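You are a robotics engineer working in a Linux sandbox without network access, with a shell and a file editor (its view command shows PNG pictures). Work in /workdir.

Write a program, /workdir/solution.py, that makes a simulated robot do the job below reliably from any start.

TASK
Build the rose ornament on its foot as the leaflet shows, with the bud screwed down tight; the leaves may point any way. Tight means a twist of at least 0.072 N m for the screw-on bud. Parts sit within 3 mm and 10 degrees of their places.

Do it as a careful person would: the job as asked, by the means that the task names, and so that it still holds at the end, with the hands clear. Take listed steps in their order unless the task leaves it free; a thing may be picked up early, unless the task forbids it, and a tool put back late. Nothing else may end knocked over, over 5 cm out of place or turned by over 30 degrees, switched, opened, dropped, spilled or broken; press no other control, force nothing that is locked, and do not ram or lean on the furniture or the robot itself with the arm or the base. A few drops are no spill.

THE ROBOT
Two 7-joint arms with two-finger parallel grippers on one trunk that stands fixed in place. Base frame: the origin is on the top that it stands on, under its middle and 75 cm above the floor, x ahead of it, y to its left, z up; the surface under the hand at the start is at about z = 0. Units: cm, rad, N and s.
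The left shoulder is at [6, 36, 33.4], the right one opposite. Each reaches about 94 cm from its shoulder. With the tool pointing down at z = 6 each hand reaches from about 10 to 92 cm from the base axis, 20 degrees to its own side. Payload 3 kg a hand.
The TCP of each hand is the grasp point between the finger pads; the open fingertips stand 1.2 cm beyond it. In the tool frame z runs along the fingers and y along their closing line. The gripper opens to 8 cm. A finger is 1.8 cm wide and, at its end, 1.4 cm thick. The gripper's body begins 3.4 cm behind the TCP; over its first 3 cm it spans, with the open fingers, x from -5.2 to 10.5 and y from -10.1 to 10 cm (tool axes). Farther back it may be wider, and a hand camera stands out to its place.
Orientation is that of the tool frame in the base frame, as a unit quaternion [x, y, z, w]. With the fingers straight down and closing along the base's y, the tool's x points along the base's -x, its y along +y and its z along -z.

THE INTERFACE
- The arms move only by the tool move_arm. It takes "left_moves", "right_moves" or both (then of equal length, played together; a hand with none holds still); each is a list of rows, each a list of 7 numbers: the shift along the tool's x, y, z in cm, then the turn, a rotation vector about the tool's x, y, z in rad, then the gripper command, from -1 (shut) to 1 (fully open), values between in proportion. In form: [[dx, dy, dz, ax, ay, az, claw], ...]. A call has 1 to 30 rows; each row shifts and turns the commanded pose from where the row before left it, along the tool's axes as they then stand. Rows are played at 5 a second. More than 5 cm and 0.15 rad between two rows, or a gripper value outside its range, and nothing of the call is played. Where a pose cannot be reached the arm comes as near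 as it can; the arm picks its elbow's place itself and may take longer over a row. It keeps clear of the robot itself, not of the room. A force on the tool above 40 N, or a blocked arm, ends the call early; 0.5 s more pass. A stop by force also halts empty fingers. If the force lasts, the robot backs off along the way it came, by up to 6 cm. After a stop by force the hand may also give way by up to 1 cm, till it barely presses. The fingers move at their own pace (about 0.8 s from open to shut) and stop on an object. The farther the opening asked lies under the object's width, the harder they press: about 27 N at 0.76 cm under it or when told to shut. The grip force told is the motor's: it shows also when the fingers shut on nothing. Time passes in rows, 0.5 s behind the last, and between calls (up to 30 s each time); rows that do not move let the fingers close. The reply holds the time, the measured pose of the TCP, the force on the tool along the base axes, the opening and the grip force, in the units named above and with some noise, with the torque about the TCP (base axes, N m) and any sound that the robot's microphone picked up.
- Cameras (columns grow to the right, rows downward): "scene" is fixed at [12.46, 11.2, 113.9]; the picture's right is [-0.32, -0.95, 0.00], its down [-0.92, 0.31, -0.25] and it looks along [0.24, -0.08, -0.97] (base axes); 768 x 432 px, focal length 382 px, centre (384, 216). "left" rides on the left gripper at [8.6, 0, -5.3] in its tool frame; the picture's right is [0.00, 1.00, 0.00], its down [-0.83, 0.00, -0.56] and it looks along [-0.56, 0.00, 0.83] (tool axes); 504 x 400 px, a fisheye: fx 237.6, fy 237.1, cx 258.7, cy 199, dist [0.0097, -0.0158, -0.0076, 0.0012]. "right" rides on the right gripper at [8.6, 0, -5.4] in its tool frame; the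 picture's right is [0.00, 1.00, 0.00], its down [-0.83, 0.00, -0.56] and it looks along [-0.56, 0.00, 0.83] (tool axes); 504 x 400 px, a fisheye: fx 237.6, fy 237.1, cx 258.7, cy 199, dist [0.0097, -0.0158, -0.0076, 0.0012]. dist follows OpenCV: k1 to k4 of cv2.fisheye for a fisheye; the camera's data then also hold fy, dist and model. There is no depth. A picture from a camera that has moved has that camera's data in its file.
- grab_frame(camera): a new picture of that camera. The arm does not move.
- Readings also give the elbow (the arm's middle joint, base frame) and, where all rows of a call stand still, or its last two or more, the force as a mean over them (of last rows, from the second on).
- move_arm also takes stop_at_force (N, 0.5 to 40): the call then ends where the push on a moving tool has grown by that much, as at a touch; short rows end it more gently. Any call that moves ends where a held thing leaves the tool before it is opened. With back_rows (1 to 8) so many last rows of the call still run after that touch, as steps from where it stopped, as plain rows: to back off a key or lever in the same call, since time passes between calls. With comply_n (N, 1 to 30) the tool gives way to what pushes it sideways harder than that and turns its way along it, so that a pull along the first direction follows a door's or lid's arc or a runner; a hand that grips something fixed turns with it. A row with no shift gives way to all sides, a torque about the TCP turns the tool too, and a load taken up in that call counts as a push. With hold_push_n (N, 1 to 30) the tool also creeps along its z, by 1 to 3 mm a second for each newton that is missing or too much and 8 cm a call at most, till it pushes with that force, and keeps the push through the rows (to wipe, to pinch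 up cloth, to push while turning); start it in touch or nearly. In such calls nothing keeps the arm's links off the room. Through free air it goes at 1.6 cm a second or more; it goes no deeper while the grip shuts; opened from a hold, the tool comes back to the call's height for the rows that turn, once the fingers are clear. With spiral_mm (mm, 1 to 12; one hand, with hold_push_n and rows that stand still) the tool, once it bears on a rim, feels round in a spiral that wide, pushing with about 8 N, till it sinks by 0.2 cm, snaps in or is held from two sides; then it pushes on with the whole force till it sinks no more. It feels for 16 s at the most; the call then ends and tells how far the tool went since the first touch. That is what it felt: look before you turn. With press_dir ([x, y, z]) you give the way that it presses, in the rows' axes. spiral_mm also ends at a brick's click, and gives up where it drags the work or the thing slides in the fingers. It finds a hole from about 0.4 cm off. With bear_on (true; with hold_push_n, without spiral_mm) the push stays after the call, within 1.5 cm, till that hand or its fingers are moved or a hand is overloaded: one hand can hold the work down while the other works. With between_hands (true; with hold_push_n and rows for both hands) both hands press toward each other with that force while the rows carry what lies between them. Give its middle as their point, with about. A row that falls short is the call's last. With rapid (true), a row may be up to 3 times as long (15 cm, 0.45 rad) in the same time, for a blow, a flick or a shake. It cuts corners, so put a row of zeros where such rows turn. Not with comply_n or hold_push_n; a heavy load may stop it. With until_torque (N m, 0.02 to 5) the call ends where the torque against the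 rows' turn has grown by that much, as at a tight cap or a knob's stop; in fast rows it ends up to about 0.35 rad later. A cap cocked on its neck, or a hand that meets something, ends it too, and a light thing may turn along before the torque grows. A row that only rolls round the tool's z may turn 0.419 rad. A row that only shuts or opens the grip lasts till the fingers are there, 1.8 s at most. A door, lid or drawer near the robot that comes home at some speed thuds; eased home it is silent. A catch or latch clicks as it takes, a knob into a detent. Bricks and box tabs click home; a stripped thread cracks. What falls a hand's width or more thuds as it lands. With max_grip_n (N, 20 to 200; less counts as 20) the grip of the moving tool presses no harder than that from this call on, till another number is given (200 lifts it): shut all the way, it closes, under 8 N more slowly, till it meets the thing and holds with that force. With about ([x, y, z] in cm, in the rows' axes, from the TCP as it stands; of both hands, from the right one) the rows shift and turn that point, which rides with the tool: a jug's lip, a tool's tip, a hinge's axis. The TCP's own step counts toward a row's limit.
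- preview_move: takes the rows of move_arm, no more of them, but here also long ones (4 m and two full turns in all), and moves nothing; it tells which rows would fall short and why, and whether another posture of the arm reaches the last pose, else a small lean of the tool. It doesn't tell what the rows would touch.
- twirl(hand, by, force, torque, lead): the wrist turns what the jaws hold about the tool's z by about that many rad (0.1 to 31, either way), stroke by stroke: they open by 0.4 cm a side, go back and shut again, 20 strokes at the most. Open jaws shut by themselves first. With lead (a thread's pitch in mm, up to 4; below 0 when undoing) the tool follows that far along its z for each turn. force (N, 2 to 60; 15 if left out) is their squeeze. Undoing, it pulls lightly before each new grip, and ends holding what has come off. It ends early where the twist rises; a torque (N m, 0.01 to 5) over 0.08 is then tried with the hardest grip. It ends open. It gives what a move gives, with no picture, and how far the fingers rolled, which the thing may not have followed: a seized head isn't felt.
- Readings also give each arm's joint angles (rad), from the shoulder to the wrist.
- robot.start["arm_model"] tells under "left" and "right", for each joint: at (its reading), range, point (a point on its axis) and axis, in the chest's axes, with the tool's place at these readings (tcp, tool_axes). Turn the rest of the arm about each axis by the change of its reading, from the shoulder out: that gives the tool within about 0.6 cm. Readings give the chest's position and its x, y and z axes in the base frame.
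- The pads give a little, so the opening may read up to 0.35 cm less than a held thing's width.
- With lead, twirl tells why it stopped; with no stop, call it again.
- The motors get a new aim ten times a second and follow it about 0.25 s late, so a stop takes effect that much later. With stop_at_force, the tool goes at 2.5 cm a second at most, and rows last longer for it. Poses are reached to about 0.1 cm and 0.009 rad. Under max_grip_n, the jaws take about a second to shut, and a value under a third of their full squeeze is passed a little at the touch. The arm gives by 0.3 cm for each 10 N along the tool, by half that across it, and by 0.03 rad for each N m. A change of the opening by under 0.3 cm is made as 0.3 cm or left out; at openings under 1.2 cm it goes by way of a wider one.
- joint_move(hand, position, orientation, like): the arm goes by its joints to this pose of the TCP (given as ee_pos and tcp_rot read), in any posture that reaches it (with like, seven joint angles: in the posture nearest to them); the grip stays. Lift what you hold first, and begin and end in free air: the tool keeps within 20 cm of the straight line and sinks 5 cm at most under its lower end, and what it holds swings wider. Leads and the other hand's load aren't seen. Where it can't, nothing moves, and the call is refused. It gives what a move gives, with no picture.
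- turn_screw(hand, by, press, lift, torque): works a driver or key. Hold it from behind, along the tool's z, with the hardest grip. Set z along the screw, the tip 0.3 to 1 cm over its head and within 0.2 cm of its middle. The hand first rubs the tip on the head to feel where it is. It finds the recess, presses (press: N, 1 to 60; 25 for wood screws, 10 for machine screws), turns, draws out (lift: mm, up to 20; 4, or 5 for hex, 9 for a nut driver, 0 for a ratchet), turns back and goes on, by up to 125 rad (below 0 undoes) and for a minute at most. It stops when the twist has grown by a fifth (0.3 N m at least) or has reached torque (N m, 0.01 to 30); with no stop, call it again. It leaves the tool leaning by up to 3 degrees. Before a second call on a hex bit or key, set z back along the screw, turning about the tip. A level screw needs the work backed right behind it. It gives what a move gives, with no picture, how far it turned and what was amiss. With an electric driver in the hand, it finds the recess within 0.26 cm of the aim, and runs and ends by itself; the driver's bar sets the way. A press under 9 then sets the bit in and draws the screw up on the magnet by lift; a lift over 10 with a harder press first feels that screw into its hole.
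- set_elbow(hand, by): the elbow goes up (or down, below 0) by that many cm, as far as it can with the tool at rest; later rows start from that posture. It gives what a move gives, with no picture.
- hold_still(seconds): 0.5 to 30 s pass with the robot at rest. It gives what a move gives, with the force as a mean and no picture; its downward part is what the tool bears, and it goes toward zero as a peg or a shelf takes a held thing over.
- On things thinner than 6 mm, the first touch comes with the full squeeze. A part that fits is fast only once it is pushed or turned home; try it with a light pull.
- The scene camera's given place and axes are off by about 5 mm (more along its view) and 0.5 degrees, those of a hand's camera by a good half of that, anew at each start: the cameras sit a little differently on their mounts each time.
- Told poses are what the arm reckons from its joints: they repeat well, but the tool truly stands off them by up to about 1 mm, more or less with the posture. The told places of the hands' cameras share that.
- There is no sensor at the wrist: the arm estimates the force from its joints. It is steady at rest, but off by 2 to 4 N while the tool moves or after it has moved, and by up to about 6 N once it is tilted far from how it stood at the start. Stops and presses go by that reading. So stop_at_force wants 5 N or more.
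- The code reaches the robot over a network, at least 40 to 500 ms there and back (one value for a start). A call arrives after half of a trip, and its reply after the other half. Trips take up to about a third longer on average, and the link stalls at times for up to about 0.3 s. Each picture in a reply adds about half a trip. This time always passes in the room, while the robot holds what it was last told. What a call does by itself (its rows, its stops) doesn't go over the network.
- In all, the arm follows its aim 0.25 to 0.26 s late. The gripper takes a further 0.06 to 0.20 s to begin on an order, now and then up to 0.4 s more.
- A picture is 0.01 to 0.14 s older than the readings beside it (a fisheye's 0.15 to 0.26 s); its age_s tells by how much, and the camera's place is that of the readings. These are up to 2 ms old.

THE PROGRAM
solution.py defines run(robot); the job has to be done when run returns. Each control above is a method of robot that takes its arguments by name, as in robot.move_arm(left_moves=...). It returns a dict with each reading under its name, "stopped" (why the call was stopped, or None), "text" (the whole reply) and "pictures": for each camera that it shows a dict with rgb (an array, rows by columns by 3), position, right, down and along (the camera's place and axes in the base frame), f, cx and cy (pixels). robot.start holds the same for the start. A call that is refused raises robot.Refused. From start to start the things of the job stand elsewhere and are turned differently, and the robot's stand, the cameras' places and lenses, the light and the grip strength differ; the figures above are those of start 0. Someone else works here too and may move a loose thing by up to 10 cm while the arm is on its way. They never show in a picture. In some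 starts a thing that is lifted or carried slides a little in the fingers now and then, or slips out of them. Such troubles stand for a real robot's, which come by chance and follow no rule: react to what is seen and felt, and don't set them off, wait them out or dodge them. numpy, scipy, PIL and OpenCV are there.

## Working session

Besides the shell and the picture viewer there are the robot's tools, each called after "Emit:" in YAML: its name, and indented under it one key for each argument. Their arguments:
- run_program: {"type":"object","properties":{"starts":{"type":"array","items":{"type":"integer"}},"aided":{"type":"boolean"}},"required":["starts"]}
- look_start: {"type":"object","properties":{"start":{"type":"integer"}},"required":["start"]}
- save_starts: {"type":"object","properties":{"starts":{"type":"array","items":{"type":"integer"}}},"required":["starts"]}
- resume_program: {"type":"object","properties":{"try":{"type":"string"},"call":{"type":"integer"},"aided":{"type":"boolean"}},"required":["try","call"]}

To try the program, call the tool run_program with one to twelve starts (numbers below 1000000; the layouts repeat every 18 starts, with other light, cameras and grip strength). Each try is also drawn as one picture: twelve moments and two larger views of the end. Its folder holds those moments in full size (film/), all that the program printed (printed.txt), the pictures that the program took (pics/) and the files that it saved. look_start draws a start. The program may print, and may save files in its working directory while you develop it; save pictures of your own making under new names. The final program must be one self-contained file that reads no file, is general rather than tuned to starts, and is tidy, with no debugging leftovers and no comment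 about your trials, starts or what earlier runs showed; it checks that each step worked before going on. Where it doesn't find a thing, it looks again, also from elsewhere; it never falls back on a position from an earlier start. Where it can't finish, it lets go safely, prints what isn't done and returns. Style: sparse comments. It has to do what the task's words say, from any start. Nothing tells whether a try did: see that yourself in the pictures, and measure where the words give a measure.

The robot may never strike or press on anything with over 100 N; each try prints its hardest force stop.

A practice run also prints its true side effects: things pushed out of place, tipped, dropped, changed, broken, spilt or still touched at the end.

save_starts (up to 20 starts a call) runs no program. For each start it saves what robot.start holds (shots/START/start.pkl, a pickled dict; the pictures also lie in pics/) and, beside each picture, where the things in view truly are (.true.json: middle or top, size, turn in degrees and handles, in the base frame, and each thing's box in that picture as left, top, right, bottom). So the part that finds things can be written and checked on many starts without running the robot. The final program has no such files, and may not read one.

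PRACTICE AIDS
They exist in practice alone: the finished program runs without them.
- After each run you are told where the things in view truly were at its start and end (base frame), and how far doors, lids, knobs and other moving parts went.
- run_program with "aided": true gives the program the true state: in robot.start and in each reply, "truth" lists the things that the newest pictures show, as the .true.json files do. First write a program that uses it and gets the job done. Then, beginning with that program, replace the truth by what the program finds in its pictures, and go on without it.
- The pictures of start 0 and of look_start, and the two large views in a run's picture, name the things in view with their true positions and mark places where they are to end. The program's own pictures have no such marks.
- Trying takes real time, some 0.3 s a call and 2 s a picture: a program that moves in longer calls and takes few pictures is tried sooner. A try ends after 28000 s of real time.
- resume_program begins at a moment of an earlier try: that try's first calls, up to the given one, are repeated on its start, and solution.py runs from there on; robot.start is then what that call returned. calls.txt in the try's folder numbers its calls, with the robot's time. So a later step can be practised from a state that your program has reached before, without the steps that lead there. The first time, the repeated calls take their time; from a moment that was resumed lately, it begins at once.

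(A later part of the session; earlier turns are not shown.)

```bash
cd /workdir && cat src/i_grasp.py src/j_table.py src/g_parts.py
```

```text
DOWN = np.diag([-1.0, 1, -1])
# The hand behind its fingers, as boxes in the tool's axes: palm, the box on its back, camera, bracket and wrist.
HAND = np.array([[[-2.1, -10.3, -7], [2.1, 10.3, -3.6]], [[-3.1, -10.2, -12], [3.1, 10.2, -6]],
                 [[-5.4, -2, -8.5], [-2, 2, -4.5]], [[7.2, -1.9, -8.4], [11.1, 1.9, -4.8]],
                 [[2, -1, -10], [8, 1, -6.3]], [[-6, -9, -16], [6, 9, -11]], [[-5, -5, -26], [5, 5, -13]]])
ROUNDING = np.array([0.1, 0.1, 0.1, 0.1, 1.1, 2, 0.2, 1, 0.5, 2, 4], np.float32)

# The tool's pose in the part's axes, the opening before, the reading when shut, and how much speaks against it.
Grasp = namedtuple("Grasp", "kind tool opening width cost")


def hand_gaps(tool, opening, points):
    """The gaps between the hand and those of the points that are near it."""
    low, high = np.concatenate([finger_boxes(opening)[::2], HAND]).transpose(1, 0, 2)[..., None].astype(np.float32)
    local = ((points - tool[:3, 3]) @ tool[:3, :3]).astype(np.float32)
    local[:, 1] = np.abs(local[:, 1])
    local = local[((local > (-9, -1, -27)) & (local < (14, 13.5, 4))).all(1)].T
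    outside = np.maximum(np.maximum(low - local, local - high) + ROUNDING[:, None, None], 0)
    return (np.sqrt((outside ** 2).sum(1)) - ROUNDING[:, None]).min(0)


def hand_gap(tools, opening, points):
    """The least gap between the hand at each of the poses and the points."""
    return np.reshape([hand_gaps(tool, opening, points).min(initial=3) for tool in tools.reshape(-1, 4, 4)], tools.shape[:-2])


def crowding(tools, opening, solids, clutter):
    """What speaks against the hand passing the poses. Clutter is seen too large, so its rim may be entered."""
    room = hand_gap(tools, opening, solids).min()
    if room < 0.2:
        return np.inf
    inside = max(np.maximum(0, 0.5 - hand_gaps(tool, opening, clutter)).sum() for tool in tools)
    return max(0, 1.5 - room) ** 2 + 0.1 * max(0, 3 - room) ** 2 + (math.sqrt(inside) if inside < 25 else np.inf)


def hand_bottom(tools, opening):
    boxes = np.concatenate([finger_boxes(opening), HAND])
    up = tools[..., None, 2, :3]
    return tools[..., 2, 3] + np.minimum(boxes[:, 0] * up, boxes[:, 1] * up).sum(-1).min(-1)


def round_grasps(ways, turns, opening, width):
    """Grasps across a round body; each way is a height, the tool's tilt from the body's axis, and a cost."""
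    return [Grasp((height, tilt), pose(rot(turn * DEG * Z) @ DOWN @ rot(tilt * DEG * Y), height * Z), opening, width, cost)
            for height, tilt, cost in ways for turn in turns]


def petal_pinches(name, lean, phase):
    (radius, height), _ = wall(WALLS[name], 0.88)
    z = np.array([-math.sin(lean * DEG), 0, -math.cos(lean * DEG)])
    grasps = []
    for side, (swing, back, cost) in itertools.product((1, -1), ((0, 0.7, 0), (18, 0.85, 1), (-18, 0.85, 1))):
        tool = pose(frame(z, side * X) @ rot(swing * DEG * Y), (radius, 0, height) - back * z)
        grasps += [Grasp((side, swing), pose(rot((phase + k * FIFTH) * Z)) @ tool, 1.7, 0.45, cost) for k in range(5)]
    return grasps


def blade_pinches():
    """Grasps from the edge on one of the collar's leaves, for a collar that lies on its side."""
    grasps = []
    for edge, side, turn in itertools.product((1, -1), (1, -1), (0, math.pi)):
        tool = pose(frame(edge * Y, side * np.array([-0.06, 0, 1])), (4.4, -0.3 * edge, 1.76))
        grasps.append(Grasp((edge, side), pose(rot(turn * Z)) @ tool, 2.2, 0.25, 1))
    return grasps


def sepal_wedges():
    """Grasps with one finger on a sepal's tip and the other between the two sepals opposite."""
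    grasps = []
    for side, tilt, k in itertools.product((1, -1), (0, 20, -20), range(5)):
        tool = pose(frame(-Z, side * X) @ rot(tilt * DEG * Y), (0.66, 0, 1.6))
        tool = shifted(tool, 0.45 * math.tan(tilt * DEG) * side * Y)
        grasps.append(Grasp((side, tilt), pose(rot((k + 0.5) * FIFTH * Z)) @ tool, 8.0, 6.45, abs(tilt) / 15))
    return grasps


def touches():
    """Poses of the open hand with the lowest edge of one fingertip at the origin."""
    leans = [(-X, 20), (-X, 35), (-X, 48), (-X, 55), (-X, 62), (Y, 20), (Y, 45), (Y, -25)]
    poses = []
    for (axis, lean), side, turn in itertools.product(leans, (1, -1), range(0, 360, 5)):
        turned = rot(turn * DEG * Z) @ DOWN @ rot(lean * DEG * axis * [-side, 1, 1])
        edge = np.array([0, 4.73 * side, 1.2]) - [0.9, 0.73, 0] * np.sign(turned[2].round(6))
        poses.append(pose(turned, -turned @ edge))
    return np.array(poses)


ROUND = range(0, 360, 15)
GRASPS = {
    "long sleeve": round_grasps([(3.1, 0, 0.3), (3.0, 25, 0.2), (3.0, 38, 0.1), (2.9, 50, 0), (2.6, 70, 0), (2.4, 90, 0),
                                 (3.0, -25, 0.4), (2.6, -50, 0.4)], ROUND, 3.8, 2.2)
    + round_grasps([(3.85, 58, 0.8), (3.95, -39, 0.8)], range(0, 360, 6), 3.4, 2.2),
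    "leaf collar": round_grasps([(1.5, 0, 0.1), (1.6, 25, 0.1), (2.1, 42, 0.6), (1.6, -25, 0.3)], (0, 180), 4.0, 2.45)
    + round_grasps([(1.6, 0, 0.3), (1.9, 25, 0.5), (2.0, 45, 0.6), (1.9, -25, 0.6)], (-15, 15, 165, 195), 4.0, 2.45)
    + round_grasps([(1.8, 0, 0.9), (2.1, 25, 1), (2.0, 45, 1), (2.1, -25, 1)], (-28, 28, 152, 208), 3.8, 2.45)
    + blade_pinches(),
    "short sleeve": round_grasps([(2.0, 0, 0.1), (1.9, 25, 0.1), (2.0, 38, 0.1), (1.9, 50, 0.1), (1.5, 70, 0), (1.3, 90, 0),
                                  (1.9, -25, 0.3), (1.5, -50, 0.4)], ROUND, 3.8, 2.2)
    + round_grasps([(2.4, 58, 0.7), (2.4, -33, 0.7)], range(0, 360, 6), 3.4, 2.2),
    "sepal star": sepal_wedges(),
    "large cup": petal_pinches("large cup", 31, 0),
    "medium cup": petal_pinches("medium cup", 22, FIFTH / 2),
    "small cup": petal_pinches("small cup", 12, 0),
    "bud": round_grasps([(4.6, 0, 0), (4.6, 25, 0), (4.2, 50, 0), (4.2, 60, 0.1), (4.5, 70, 0), (4.6, -25, 0),
                         (4.6, -45, 0.5), (3.2, 90, 0), (3.2, 110, 0.2), (3.2, -70, 0.2), (3.2, -90, 0)], ROUND, 5.0, 3.1)
    + [Grasp("ends", pose(frame(-heading(turn * DEG), side * Z), 3.14 * Z), 7.8, 6.15, 0.8)
       for turn in (0, 25, -25, 50, -50) for side in (1, -1)],
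}


def same_poses(name, T):
    """The poses that a part can't be told from, with a lying round part's x pointing up."""
    poses = [T]
    if "sleeve" in name:
        poses.append(T @ pose(rot(math.pi * X), 2 * SHAPES[name].middle))
    if SHAPES[name].fold == 0 and abs(T[2, 2]) < 0.7:
        poses = [pose(frame(U[:3, 2], np.cross(U[:3, 2], Z)), U[:3, 3]) for U in poses]
    return poses


# Where the left camera surveys from and what it looks at; the right one mirrors that.
LOOKOUTS = np.array([[[40, 8, 40], [36, 16, 0]], [[28, 14, 42], [32, 24, 0]], [[42, 40, 40], [36, 32, 0]],
                     [[32, 56, 44], [32, 48, 0]]], float)


class Table:
    """What is known of the table, and the ways of looking at it."""

    def __init__(self, rig):
        self.rig = rig
        self.foot, self.built, self.loose, self.refuted = None, {}, {}, []
        self.clutter = lattice((14, 80), (-78, 78), (22, 23), 2).reshape(-1, 3)
        self.uneven, self.surveys, self.bud_axis = None, 0, np.zeros(3)
        self.refresh()

    def ornament(self):
        if self.foot is None:
            return []
        parts = [(SHAPES[name], self.foot @ offset) for name, offset in self.built.items()]
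        return [(SHAPES["foot"], self.foot), (SHAPES["stem"], self.foot)] + parts

    def bodies(self, without=None):
        return self.ornament() + [(SHAPES[name], ways[0][1]) for name, ways in self.loose.items() if name != without]

    def points(self, without=None):
        return np.concatenate([np.zeros((0, 3))] + [apply(T, shape.cloud) for shape, T in self.bodies(without)])

    def solids(self, without):
        """Points on the other parts, and on the bounds within which the robot lets no hand come."""
        bound = (PEDESTAL - 0.1) * np.array([heading(a) for a in np.arange(-1.6, 1.6, 0.08)]) + np.arange(1, 24)[:, None, None] * Z
        bounds = [bound.reshape(-1, 3) + arm.shoulder * [1, 1, 0] for arm in self.rig.arms.values()]
        return np.concatenate([self.points(without)[::2], *bounds])

    def around(self, name, T):
        """The solids and the clutter near a part."""
        return [points[np.linalg.norm(points - T[:3, 3], axis=1) < 42] for points in (self.solids(name), self.clutter)]

    def refresh(self):
        self.rig.obstacles = cKDTree(np.concatenate([self.clutter, self.points()]))

    def on_axis(self, z):
        return self.foot[:3, 3] * [1, 1, 0] + z * Z

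    def top(self):
        return max(apply(T, shape.points)[:, 2].max() for shape, T in self.ornament())

    def from_stem(self, name, T):
        return (middle_of(name, T) - self.foot[:3, 3]) * [1, 1, 0]

    def free_places(self, without):
        """A few places on the table with room round them, well away from the foot, each after its cost."""
        places = lattice((32, 56), (-44, 45), (0, 1), 2).reshape(-1, 3)
        room = cKDTree(np.concatenate([self.clutter, self.points(without)])[:, :2]).query(places[:, :2])[0]
        plain = cKDTree(self.uneven[:, :2]).query(places[:, :2])[0]
        worth = np.minimum(room, 14) + 2 * np.minimum(plain, 6) - 0.1 * np.abs(places[:, 0] - 42)
        cramped = (room < SHAPES[without].radius + 1.5) | (plain < 3.5)
        worth[cramped | (np.linalg.norm(places - self.on_axis(0), axis=1) < 22)] = 0
        chosen = []
        while worth.max() > 0 and len(chosen) < 3:
            place = places[worth.argmax()]
            chosen.append((0.25 * (26 - worth.max()), place))
            worth[np.linalg.norm(places - place, axis=1) < 12] = 0
        return chosen

    def survey(self):
        """Looks over the whole table with both hands, from a little elsewhere each time."""
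        rig, views = self.rig, []
        wander = 6 * heading(2.4 * self.surveys) * (self.surveys > 0)
        for hand in HANDS:
            rig.use(hand)
            rig.jaws(hand, 8)
            own = []
            for eye, target in (LOOKOUTS + wander) * [1, rig.arms[hand].side, 1]:
                q, found = rig.arms[hand].postures([rig.aim(hand, target, eye, X)])
                if found[0] and rig.clearance(hand, q)[0] > 0 and rig.reach(hand, q[0]):
                    own.append(rig.look(hand))
            if rig.table_tint[hand] is None:
                own.append(rig.view(hand, rig.robot.start))
                rig.calibrate(hand, own)
            views += own
        self.surveys += 1
        survey = Survey(views)
        self.find_foot(survey)
        wanted = [name for name in SEAT if name not in self.built]
        self.loose = survey.find(wanted, self.ornament(), self.refuted)
        clutter = survey.clutter(self.points()[::3])
        bases = np.array([arm.shoulder[:2] for arm in rig.arms.values()])
        self.clutter = clutter[np.linalg.norm(clutter[:, None, :2] - bases, axis=-1).min(1) > 11]
        self.uneven = survey.uneven()
        self.refresh()
        self.measure_foot()

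    def fit_ornament(self, T, views, reaches, spread=SLIDING, hiding=()):
        riders = [(SHAPES[name], offset) for name, offset in self.built.items() if name != "leaf collar"]
        if "leaf collar" in self.built:
            hiding = [*hiding, (SHAPES["leaf collar"], T @ self.built["leaf collar"])]
        return fit(SHAPES["foot"], T, views, reaches, spread, hiding, [(SHAPES["stem"], np.eye(4))] + riders)

    def find_foot(self, survey):
        starts = [pose(None, T[:3, 3] * [1, 1, 0]) for _, _, T in survey.guesses("foot")]
        if self.foot is not None:
            starts = [self.foot] + [pose(self.foot[:3, :3], T[:3, 3]) for T in starts]
        fits = [self.fit_ornament(T, survey.nearest_views(T[:3, 3]), (5, 3, 2)) for T in starts]
        T, score = max(fits, key=itemgetter(1), default=(None, 0))
        if score < 0.45:
            raise Trouble("the foot is not to be seen")
        self.foot = T

    def measure_foot(self):
        """The stem's place and turn, from three sides."""
        views = []
        for _ in range(3):
            views.append(self.glance(self.on_axis(15.5), (15, 19, 24), (32, 45), apart=views))
        T, score = self.fit_ornament(self.foot, views, (10, 6, 3, 2))
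        if "sepal star" in self.built:
            starts = [T @ pose(rot(yaw * Z)) for yaw in np.arange(-3, 3) * FIFTH / 6]
            T, score = max((self.fit_ornament(U, views, (6, 3, 2), FLAT) for U in starts), key=itemgetter(1))
        else:
            bare = SEAT[next(name for name in SEAT if name not in self.built)] + 1.5
            turn = wrap(stem_yaw(views, T[:3, 3] * [1, 1, 0], max(bare, 7)) - yaw_of(T), FIFTH)
            T, score = self.fit_ornament(T @ pose(rot(turn * Z)), views, (3, 2, 2))
        if score < 0.38:
            raise Trouble("the foot is not where it was seen")
        self.foot = pose(rot(yaw_of(T) * Z), T[:3, 3] * [1, 1, 0])
        self.refresh()

    def foot_shift(self, view, hiding=()):
        """How far the view shows the ornament off its place, or None if it is not about there."""
        T, score = self.fit_ornament(self.foot, [view], (7, 4, 3, 2), hiding=hiding)
        shift = (T[:3, 3] - self.foot[:3, 3]) * [1, 1, 0]
        return shift if score > 0.45 and np.linalg.norm(shift) < 0.8 else None

    def track_foot(self, view, hiding=()):
        shift = self.foot_shift(view, hiding)
        if shift is None:
            raise Trouble("the foot has been moved")
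        self.foot = shifted(self.foot, shift * np.interp(np.linalg.norm(shift), (0.35, 0.55), (0.3, 0.8)))

    def lookout(self, target, distances, elevations, apart, bearing):
        """The best place for a camera: its cost, the hand and the posture."""
        rig = self.rig
        ways = list(itertools.product(distances, elevations, np.arange(0, 360, 20) * DEG, (1, -1)))
        eyes = np.array([target + d * (math.cos(e * DEG) * heading(a) + math.sin(e * DEG) * Z) for d, e, a, _ in ways])
        far, _, side, upright = np.array(ways).T
        cost = 0.12 * (far - far.min()) + 0.5 * (upright < 0)
        cost += 0.15 * np.maximum(0, self.top() + 5 - eyes[:, 2]) * (np.linalg.norm(eyes - self.on_axis(18), axis=1) < 25)
        for view in apart:
            taken = math.atan2(*(view.eye - target)[1::-1])
            cost += 3 * np.maximum(0, 1.5 - np.abs(wrap(side - taken)))
        if bearing is not None:
            cost += 3 * wrap(side - bearing) ** 2
        sight = target + unit(eyes - target)[:, None] * np.arange(7, 15)[:, None]
        cost += 4 * (rig.obstacles.query(sight, distance_upper_bound=3)[0].min(1) < 1.5)
        options = []
        for hand in HANDS:
            q, found = rig.arms[hand].postures([rig.aim(hand, target, eye, up * Z) for eye, up in zip(eyes, upright)])
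            total = np.where(found, cost + rig.effort(hand, q, 1.2) + 0.4 * rig.resting(hand), np.inf)
            options.append((total.min(), hand, q[total.argmin()]))
        return min(options, key=first)

    def glance(self, target, distances, elevations, apart=(), bearing=None):
        """A close view of the target: from another side than the given views, or from near the given bearing."""
        for ways in [(distances, elevations)] * 2 + [((20, 26, 34), (35, 50, 65, 80))] * 3:
            cost, hand, q = self.lookout(target, *ways, apart, bearing)
            if np.isfinite(cost):
                self.rig.use(hand)
                if self.rig.reach(hand, q):
                    return self.rig.look(hand)
        raise Trouble("there is no place to look from")

    def inspect(self, name):
        """A loose part's pose, from two close views."""
        for _ in range(2):
            if name not in self.loose:
                self.survey()
        if name not in self.loose:
            raise Trouble("the %s is not to be seen" % name)
        T = self.loose[name][0][1]
        target, views = middle_of(name, T), []
        self.refuted.append((name, target))
        for end in (1, -1):
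            if name == "bud" and abs(T[2, 2]) < 0.7:
                views.append(self.glance(target, (19, 23, 27), (38, 48), bearing=math.atan2(end * T[1, 2], end * T[0, 2])))
            else:
                views.append(self.glance(target, (18, 23), (52, 68), apart=views))
        hiding = self.bodies(without=name)
        fits = [(odd, *best_rest(name, T, views, (10, 6, 3, 2, 2), hiding)) for odd, T in self.loose[name]]
        _, score, T = max(fits, key=lambda entry: entry[1] - entry[0] / 2)
        if score < 0.6:
            del self.loose[name]
            raise Trouble("the %s is not where it was seen" % name)
        self.refuted.pop()
        if name == "bud":
            T = max(either_way(T, views, hiding), key=lambda way: way[0] + way[1][:3, 2] @ self.bud_axis)[1]
        self.loose[name] = [(0, T)]
        self.refresh()
        return T

    def confirm(self, name, T, view):
        """A part's pose, from the view of the hand that is about to take it."""
        hiding = self.bodies(without=name)
        U, score = fit(SHAPES[name], T, [view], (8, 5, 3, 2, 2), (0.3, 0.3, 0.04, 0.01, 0.01, 0.1), hiding)
        if score < 0.5 or gap(T, U)[0] > 0.7:
            raise Trouble("the %s has been moved" % name)
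        if name == "bud":
            (kept, _), (turned, _) = either_way(U, [view], hiding)
            self.bud_axis = -U[:3, 2] * (turned > kept + 0.2)
            if self.bud_axis.any():
                raise Trouble("the bud lies the other way round")
        return U

    def on_stem(self, name, T):
        """Looks for a part that was let go on the stem at T. It counts as built if it is down, else as loose."""
        shape, offset, views = SHAPES[name], inv(self.foot) @ T, []
        yaws = (0, -20, 20, -45, 45, 90) if name == "leaf collar" else (0,)
        seats = (SEAT[name], STUD) if name == "bud" else (SEAT[name],)
        self.loose[name] = [(0, T)]
        self.refresh()
        for heights in (seats, seats, np.arange(SEAT[name], STEM_TOP + 0.5, 0.7)):
            views.append(self.glance(middle_of(name, T), (20, 24, 28), (30, 42), apart=views))
            if (shift := self.foot_shift(views[-1], [(shape, T)])) is not None:
                views[-1].T = shifted(views[-1].T, -shift)
            starts = [at_height(self.foot @ offset @ pose(rot(yaw * DEG * Z)), z) for yaw in yaws for z in heights]
            U, score = max((fit(shape, start, views, (8, 5, 3, 2, 2), THREADED, self.ornament()) for start in starts),
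                           key=itemgetter(1))
            if score > 0.6 and seats[0] - 0.25 < U[2, 3] < seats[-1] + 0.25:
                self.built[name] = at_height(inv(self.foot) @ U, np.clip(U[2, 3], seats[0], seats[-1]))
                break
        self.loose[name] = [(0, U)]
        if name in self.built or score < 0.6:
            del self.loose[name]
        self.refresh()
        return name in self.built


def cup_shape(curve, phase):
    petals = round_about(petal(curve, (0.97, 0.895, 0.79, 0.7), 0.0, 0.145, 0.24), 5, phase)
    return Shape([tube(1.47, 0.665, 1.19, True)] + petals, "pink", 5)


# The parts in the leaflet's order, each with the height at which its underside belongs.
SEAT = {"long sleeve": 2.8, "leaf collar": 6.8, "short sleeve": 8.6, "sepal star": 11.1,
        "large cup": 12.7, "medium cup": 13.87, "small cup": 15.05, "bud": 16.27}
# Where the stem's five flats end, where the bud stands before it is screwed on, and where the stem ends.
SHOULDER, STUD, STEM_TOP = 15.63, 17.0, 17.5
WALLS = {"large cup": (1.1, 0.15, 5.17, -0.18, 4.52, 2.96, 5.99, 4.47),
         "medium cup": (1.1, 0.15, 4.04, 0.04, 3.19, 2.66, 4.44, 4.36),
         "small cup": (1.1, 0.15, 2.85, -0.04, 2.31, 2.28, 2.94, 4.05)}
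SHAPES = {
    "long sleeve": Shape([tube(1.14, 0.845, 3.96)], "green"),
    "leaf collar": Shape([tube(1.3, 0.84, 1.75)] + round_about(leaf(
        (1.0, 6.79), (0.09, 0.84, 1.4, 1.63, 1.5, 1.1, 0.54, 0.02), (0.51, 1.54, 1.94, 1.59), -0.03, 0.23), 2), "green", 2),
    "short sleeve": Shape([tube(1.14, 0.845, 2.46)], "green"),
    "sepal star": Shape([tube(1.56, 0.66, 1.57, True)] + round_about(leaf(
        (1.45, 3.95), (0.12, 0.62, 0.84, 0.75, 0.41, 0.02), (1.05, 1.28, 1.15), -0.05, 0.26), 5, FIFTH / 2), "green", 5),
    "large cup": cup_shape(WALLS["large cup"], 0),
    "medium cup": cup_shape(WALLS["medium cup"], FIFTH / 2),
    "small cup": cup_shape(WALLS["small cup"], 0),
    "bud": Shape([lathe([(0, 1), (0.43, 1), (0.43, 0), (1.22, 0), (1.5, 0.59), (1.55, 1.2), (1.6, 2.2), (1.62, 3.4),
                         (1.56, 4.7), (1.31, 6.04), (1.1, 6.04), (1.1, 4), (0.72, 4), (0.72, 6.3), (0.48, 6.3), (0.48, 4),
                         (0, 4)], 30)], "crimson"),
    "foot": Shape([lathe([(5.56, 0), (5.56, 0.55), (5.34, 1.46), (4.64, 1.86), (2.5, 1.9), (0, 2)], 40)], "white"),
    "stem": Shape([lathe([(0.635, 2.8), (0.635, SHOULDER), (0, SHOULDER)], 5, 0.635),
                   lathe([(0.63, SHOULDER), (0.35, 16.44), (0.35, 17.44), (0, 17.44)], 12)], None, 5),
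}
```

```bash
cd /workdir && cat src/c_cam.py src/e_shape.py
```

```text
def tints(rgb):
    logs = np.log(cv2.GaussianBlur(rgb.astype(np.float32), (0, 0), 0.7) + 3)
    return np.stack([logs[..., 0] - logs[..., 1], logs[..., 2] - logs[..., 1]], -1)


def commonest(values):
    centre = np.median(values, 0)
    for reach in (0.15, 0.08, 0.05, 0.04, 0.04, 0.04):
        apart = np.linalg.norm(values - centre, axis=1)
        centre = values[apart <= max(reach, apart.min())].mean(0)
    return centre


def ramp(values, low, high):
    return np.clip((values - low) / (high - low), 0, 1).astype(np.float32)


def sample(image, pixels):
    pixels = np.asarray(pixels, np.float32)
    flat = pixels.reshape(-1, 2)
    padded = np.zeros((-(-len(flat) // 1024) * 1024 or 1024, 2), np.float32)
    padded[:len(flat)] = flat
    out = cv2.remap(image, padded.reshape(-1, 1024, 2), None, cv2.INTER_LINEAR, borderMode=cv2.BORDER_REPLICATE)
    return out.reshape((-1,) + image.shape[2:])[:len(flat)].reshape(pixels.shape[:-1] + image.shape[2:])


# A finger as boxes: half its width, then from and to outward of the pad's face, then from and to along the tool.
FINGER = np.array([[0.9, 0.0, 1.45, -0.8, 1.2], [1.0, 0.6, 2.2, -1.8, -0.6], [1.05, 1.2, 2.65, -3.5, -1.6],
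                   [1.05, 0.0, 2.65, -4.5, -3.0]])


def finger_boxes(opening):
    boxes = []
    for half, inner, outer, back, front in FINGER:
        boxes.append([[-half, opening / 2 + inner, back], [half, opening / 2 + outer, front]])
        boxes.append([[-half, -opening / 2 - outer, back], [half, -opening / 2 - inner, front]])
    return np.array(boxes)


class View:
    """One picture of a hand's fisheye, with the camera's pose corrected for its mount."""

    def __init__(self, picture, tool, opening, mount, table_tint):
        self.rgb = np.asarray(picture["rgb"])
        self.told = pose(frame(picture["along"], picture["down"]), picture["position"])
        self.T = self.told @ mount
        self.tool, self.opening, self.table_tint = tool, opening, table_tint
        self.focal = np.array([picture["f"], picture["fy"]])
        self.middle = np.array([picture["cx"], picture["cy"]])
        self.dist = np.array(picture["dist"])
        self.size = np.array(self.rgb.shape[1::-1])
        self.smooth = cv2.GaussianBlur(self.rgb.astype(np.float32), (0, 0), 0.6)
        self._masks = {}

    @property
    def eye(self):
        return self.T[:3, 3]

    def _spread(self, theta):
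        k, t = self.dist, theta * theta
        return 1 + t * (k[0] + t * (k[1] + t * (k[2] + t * k[3])))

    def project(self, points):
        c = (np.asarray(points, float) - self.eye) @ self.T[:3, :3]
        r = np.hypot(c[..., 0], c[..., 1]) + 1e-9
        theta = np.arctan2(r, c[..., 2])
        scale = theta * self._spread(np.minimum(theta, 1.3)) / r
        return self.middle + self.focal * c[..., :2] * scale[..., None]

    def rays(self, pixels):
        d = (np.asarray(pixels, float) - self.middle) / self.focal
        r = np.linalg.norm(d, axis=-1) + 1e-9
        theta = r
        for _ in range(4):
            theta = r / self._spread(theta)
        local = np.concatenate([d * (np.sin(theta) / r)[..., None], np.cos(theta)[..., None]], -1)
        return local @ self.T[:3, :3].T

    def on_level(self, pixels, z):
        rays = self.rays(pixels)
        return self.eye + rays * ((z - self.eye[2]) / np.minimum(rays[..., 2], -1e-3))[..., None]

    def framed(self, pixels):
        inside = ((pixels > 3) & (pixels < self.size - 4)).all(-1)
        return inside & (np.linalg.norm(pixels - self.middle, axis=-1) < 0.99 * self.focal[0])

    def sees(self, points, margin=0.12):
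        """Which points are in the picture and not behind the camera's own hand."""
        back = inv(self.tool)
        eye, local = apply(back, [self.eye])[0], apply(back, points)
        boxes = np.concatenate([finger_boxes(self.opening), [[[-3.2, -10.3, -12], [2.2, 10.3, -3.6]]]])
        way = local - eye
        way[np.abs(way) < 1e-9] = 1e-9
        a = (boxes[:, 0] - margin - eye) / way[:, None]
        b = (boxes[:, 1] + margin - eye) / way[:, None]
        enter, leave = np.minimum(a, b).max(-1), np.maximum(a, b).min(-1)
        return self.framed(self.project(points)) & ~((enter < leave) & (enter < 1) & (leave > 0)).any(1)

    def mask(self, colour):
        """How much each pixel has the named colour, judged against the table's own."""
        if not self._masks:
            red, blue = np.moveaxis(tints(self.rgb) - self.table_tint, -1, 0)
            purple, pale = 0.8 * red + 0.6 * blue, 0.8 * blue - 0.6 * red
            lit = ramp(self.smooth.max(-1), 10, 22)
            plain = ramp(-np.abs(purple), -0.13, -0.08)
            pink = ramp(blue + 0.33 * red, 0.12, 0.21) * ramp(red, 0.06, 0.16) * lit
            self._masks = {"green": ramp(-purple, 0.13, 0.29) * lit,
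                           "pink": pink,
                           "crimson": pink * ramp(purple, 0.3, 0.6),
                           "white": plain * ramp(pale, 0.05, 0.13) * ramp(self.smooth.max(-1), 50, 70),
                           "wood": plain * ramp(-pale, -0.07, -0.03) * lit}
        return self._masks[colour]

    def open_pixels(self):
        """One where the picture shows the room and not the camera's own hand."""
        pixels = np.stack(np.meshgrid(*(np.arange(1.5, n, 4) for n in self.size)), -1)
        seen = self.sees(self.eye + 30 * self.rays(pixels.reshape(-1, 2)), 0.35).reshape(pixels.shape[:2])
        return cv2.resize(cv2.erode(seen.astype(np.float32), np.ones((3, 3))), tuple(map(int, self.size)))

    def covered_by(self, points):
        image = np.zeros(self.rgb.shape[:2], np.float32)
        for pixel, far in zip(self.project(points), np.linalg.norm(points - self.eye, axis=1)):
            cv2.circle(image, tuple(map(int, pixel.round())), int(3.5 + 0.4 * self.focal[0] / far), 1.0, -1)
        return image


KINDS = {"crimson": "pink"}


def lathe(profile, sides=20, bore=None):
    """A surface of revolution from (radius, z) points; those within bore become a pentagon's flats."""
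    angle = np.linspace(0, 2 * math.pi, sides + 1)
    rings = []
    for r, z in profile:
        if bore is not None and r <= bore:
            side = np.floor(angle / FIFTH + 1e-9)
            share = (angle / FIFTH - side)[:, None]
            a, b = (np.column_stack([np.cos(k * FIFTH), np.sin(k * FIFTH)]) for k in (side, side + 1))
            ring = r / math.cos(FIFTH / 2) * (a + share * (b - a))
        else:
            ring = r * np.column_stack([np.cos(angle), np.sin(angle)])
        rings.append(np.column_stack([ring, np.full(sides + 1, z)]))
    return np.array(rings)


def tube(outer, inner, height, keyed=False):
    return lathe([(inner, 0), (outer, 0), (outer, height), (inner, height), (inner, 0)], 20, inner if keyed else None)


def leaf(reach, widths, heights, sag, thickness):
    """A leaf along x, as a flat tube round its midrib."""
    across = np.array([0, 0.6, 1, 1, 0.6, 0, -0.6, -1, -1, -0.6, 0])
    lower = np.array([0, 0, 0, 1, 1, 1, 1, 1, 0, 0, 0])
    x = np.linspace(*reach, len(widths))[:, None]
    y = np.array(widths)[:, None] * across
    z = np.polyval(np.polyfit(np.linspace(*reach, len(heights)), heights, len(heights) - 1), x)
    return np.stack(np.broadcast_arrays(x, y, z - sag * y * y - thickness * lower), -1)[:, ::-1]


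def wall(curve, t):
    """Points (radius, z) and outward normals on a cup's wall, a cubic Bezier curve."""
    c, t = np.reshape(curve, (4, 2)), np.asarray(t, float)[..., None]
    point = (1 - t) ** 3 * c[0] + 3 * t * (1 - t) ** 2 * c[1] + 3 * t * t * (1 - t) * c[2] + t ** 3 * c[3]
    along = unit((1 - t) ** 2 * (c[1] - c[0]) + 2 * t * (1 - t) * (c[2] - c[1]) + t * t * (c[3] - c[2]))
    return point, along[..., ::-1] * [1, -1]


def petal(curve, outline, cupping, spiral, thickness):
    """A petal along x: up its outer face and down its inner one."""
    v = np.array([-1, -0.88, -0.66, -0.35, 0, 0.35, 0.66, 0.88, 1])
    top = np.array([*outline[::-1], 1, *outline])
    t = np.array([0, 0.25, 0.45, 0.65, 0.83, 1, 1, 0.83, 0.65, 0.45, 0.25, 0])[:, None] * top
    point, normal = wall(curve, t)
    point = point + normal * (thickness * np.repeat([0.5, -0.5], 6))[:, None, None]
    radius = point[..., 0] + t * (spiral * v - cupping * v * v)
    angle = v * (FIFTH / 2 + 0.02)
    return np.stack([radius * np.cos(angle), radius * np.sin(angle), point[..., 1]], -1)


def round_about(patch, count, start=0.0):
    return [patch @ rot((start + 2 * math.pi * k / count) * Z).T for k in range(count)]


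class Shape:
    """A triangle mesh made of grids of points, with the edges that a camera can see on it."""

    def __init__(self, patches, colour, fold=0):
        self.patches, self.colour, self.fold = patches, colour, fold
        points, faces = [], []
        for patch in patches:
            flat = patch.reshape(-1, 3)
            same = np.array([min(near) for near in cKDTree(flat).query_ball_point(flat, 1e-6)])
            index = (same + sum(map(len, points))).reshape(patch.shape[:2])
            a, b, c, d = index[:-1, :-1], index[:-1, 1:], index[1:, 1:], index[1:, :-1]
            faces += [np.stack(corners, -1).reshape(-1, 3) for corners in ((a, b, c), (a, c, d))]
            points.append(flat)
        self.points, faces = np.concatenate(points), np.concatenate(faces)
        corner = self.points[faces]
        normals = np.cross(corner[:, 1] - corner[:, 0], corner[:, 2] - corner[:, 0])
        area = np.linalg.norm(normals, axis=1) / 2
        self.faces, self.normals, area = faces[area > 1e-7], unit(normals[area > 1e-7]), area[area > 1e-7]
        sides = {}
        for i, face in enumerate(self.faces.tolist()):
            for k in range(3):
                sides.setdefault(tuple(sorted((face[k], face[k - 1]))), []).append(i)
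        ends = np.array([edge for edge, both in sides.items() if len(both) == 2])
        pairs = np.array([both for both in sides.values() if len(both) == 2])
        bend = np.einsum("ij,ij->i", self.normals[pairs[:, 0]], self.normals[pairs[:, 1]])
        ends, pairs, bend = (a[bend < 0.99999] for a in (ends, pairs, bend))
        length = np.linalg.norm(self.points[ends[:, 0]] - self.points[ends[:, 1]], axis=1)
        cuts = np.maximum(1, np.round(length / 0.3)).astype(int)
        which = np.repeat(np.arange(len(ends)), cuts)
        self.ends, self.pairs, self.sharp = ends[which], pairs[which], bend[which] < 0.2
        self.share = np.concatenate([(np.arange(n) + 0.5) / n for n in cuts])[:, None]
        self.length = (length / cuts)[which]
        self.marks = self.marks_on(self.points)
        self.telling = (np.hypot(*self.marks[:, :2].T) > 0.9) | (colour is None)
        self.along = unit(self.points[self.ends[:, 1]] - self.points[self.ends[:, 0]])
        self.middle = np.array([0, 0, (self.points[:, 2].min() + self.points[:, 2].max()) / 2])
        self.radius = np.linalg.norm(self.points - self.middle, axis=1).max()
        rng = np.random.default_rng(0)
        picked = rng.choice(len(area), int(40 * area.sum()), p=area / area.sum())
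        cloud = np.einsum("nk,nkj->nj", rng.dirichlet([1, 1, 1], len(picked)), self.points[self.faces[picked]])
        cloud = np.concatenate([self.marks[self.sharp], cloud])
        self.cloud = cloud[np.sort(np.unique(np.round(cloud / 0.3), axis=0, return_index=True)[1])]

    def marks_on(self, points):
        return points[self.ends[:, 0]] * (1 - self.share) + points[self.ends[:, 1]] * self.share

    def meets(self, T, eye, rays):
        toward = apply(T, [self.middle])[0] - eye
        return bool((np.linalg.norm(np.cross(rays, toward), axis=1) < self.radius).any())

    def depth(self, eye, rays):
        """How far each ray from the eye goes till it meets the shape."""
        corner = self.points[self.faces] - eye
        height = np.einsum("ij,ij->i", corner[:, 0], self.normals)
        front = height < 0
        corner, rays = corner[front].astype(np.float32), rays.astype(np.float32)
        hit = np.ones((len(rays), len(corner)), bool)
        for k in range(3):
            hit &= rays @ np.cross(corner[:, k], corner[:, k - 1] - corner[:, k]).T >= 0
        ray, face = np.nonzero(hit)
        out = np.full(len(rays), np.inf)
        slope = np.einsum("ij,ij->i", rays[ray], self.normals[front][face])
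        np.minimum.at(out, ray, height[front][face] / np.minimum(slope, -1e-9))
        return out

    def edges(self, view, T, inner, hiding=()):
        """The marks on visible edges: their pixels and normals, which of them have to show, how much each
        should stand against another colour, and their weights. Close by, finer edges count and colours less."""
        eye = apply(inv(T), [view.eye])[0]
        close = inner and np.linalg.norm(eye - self.middle) < 16
        facing = np.einsum("nkj,nj->nk", self.normals[self.pairs], eye - self.marks) > 0
        rim = facing[:, 0] != facing[:, 1]
        index = np.flatnonzero(rim | (self.sharp & facing[:, 0]) if inner else rim)
        points = apply(T, self.marks[index])
        seen = view.sees(points) & (self.telling[index] | close)
        index, points = index[seen], points[seen]
        pixels = view.project(points)
        tangent = (view.project(points + 0.01 * self.along[index] @ T[:3, :3].T) - pixels) / 0.01
        normal = unit(tangent[:, ::-1] * [1, -1])
        faces = self.faces[self.pairs[index, facing[index, 1].astype(int)]]
        toward = view.project(apply(T, self.points[faces].mean(1))) - pixels
        normal *= -np.sign(np.einsum("ij,ij->i", normal, toward))[:, None]
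        rays = view.rays(pixels + 0.6 * normal)
        far = np.linalg.norm(points - view.eye, axis=1)
        behind = self.depth(eye, rays @ T[:3, :3]) - far
        outline = np.isinf(behind)
        keep = outline | (behind > np.where(rim[index], 0.4, -0.15)) if inner else outline.copy()
        contrast = outline.copy()
        for shape, U in hiding:
            if not shape.meets(U, view.eye, rays):
                continue
            beyond = shape.depth(apply(inv(U), [view.eye])[0], rays @ U[:3, :3]) - far
            keep &= beyond > -0.15
            contrast &= np.isinf(beyond) | (KINDS.get(shape.colour, shape.colour) != KINDS.get(self.colour, self.colour))
        weight = np.minimum(1, np.linalg.norm(tangent, axis=1) * self.length[index] / 4)
        keep &= (weight > 0.03) & (contrast | inner)
        due = (outline | (rim[index] & close)) * np.where(contrast | close, 1, 0.4)
        return index[keep], pixels[keep], normal[keep], due[keep], contrast[keep] * (0.6 if close else 1), weight[keep]
```

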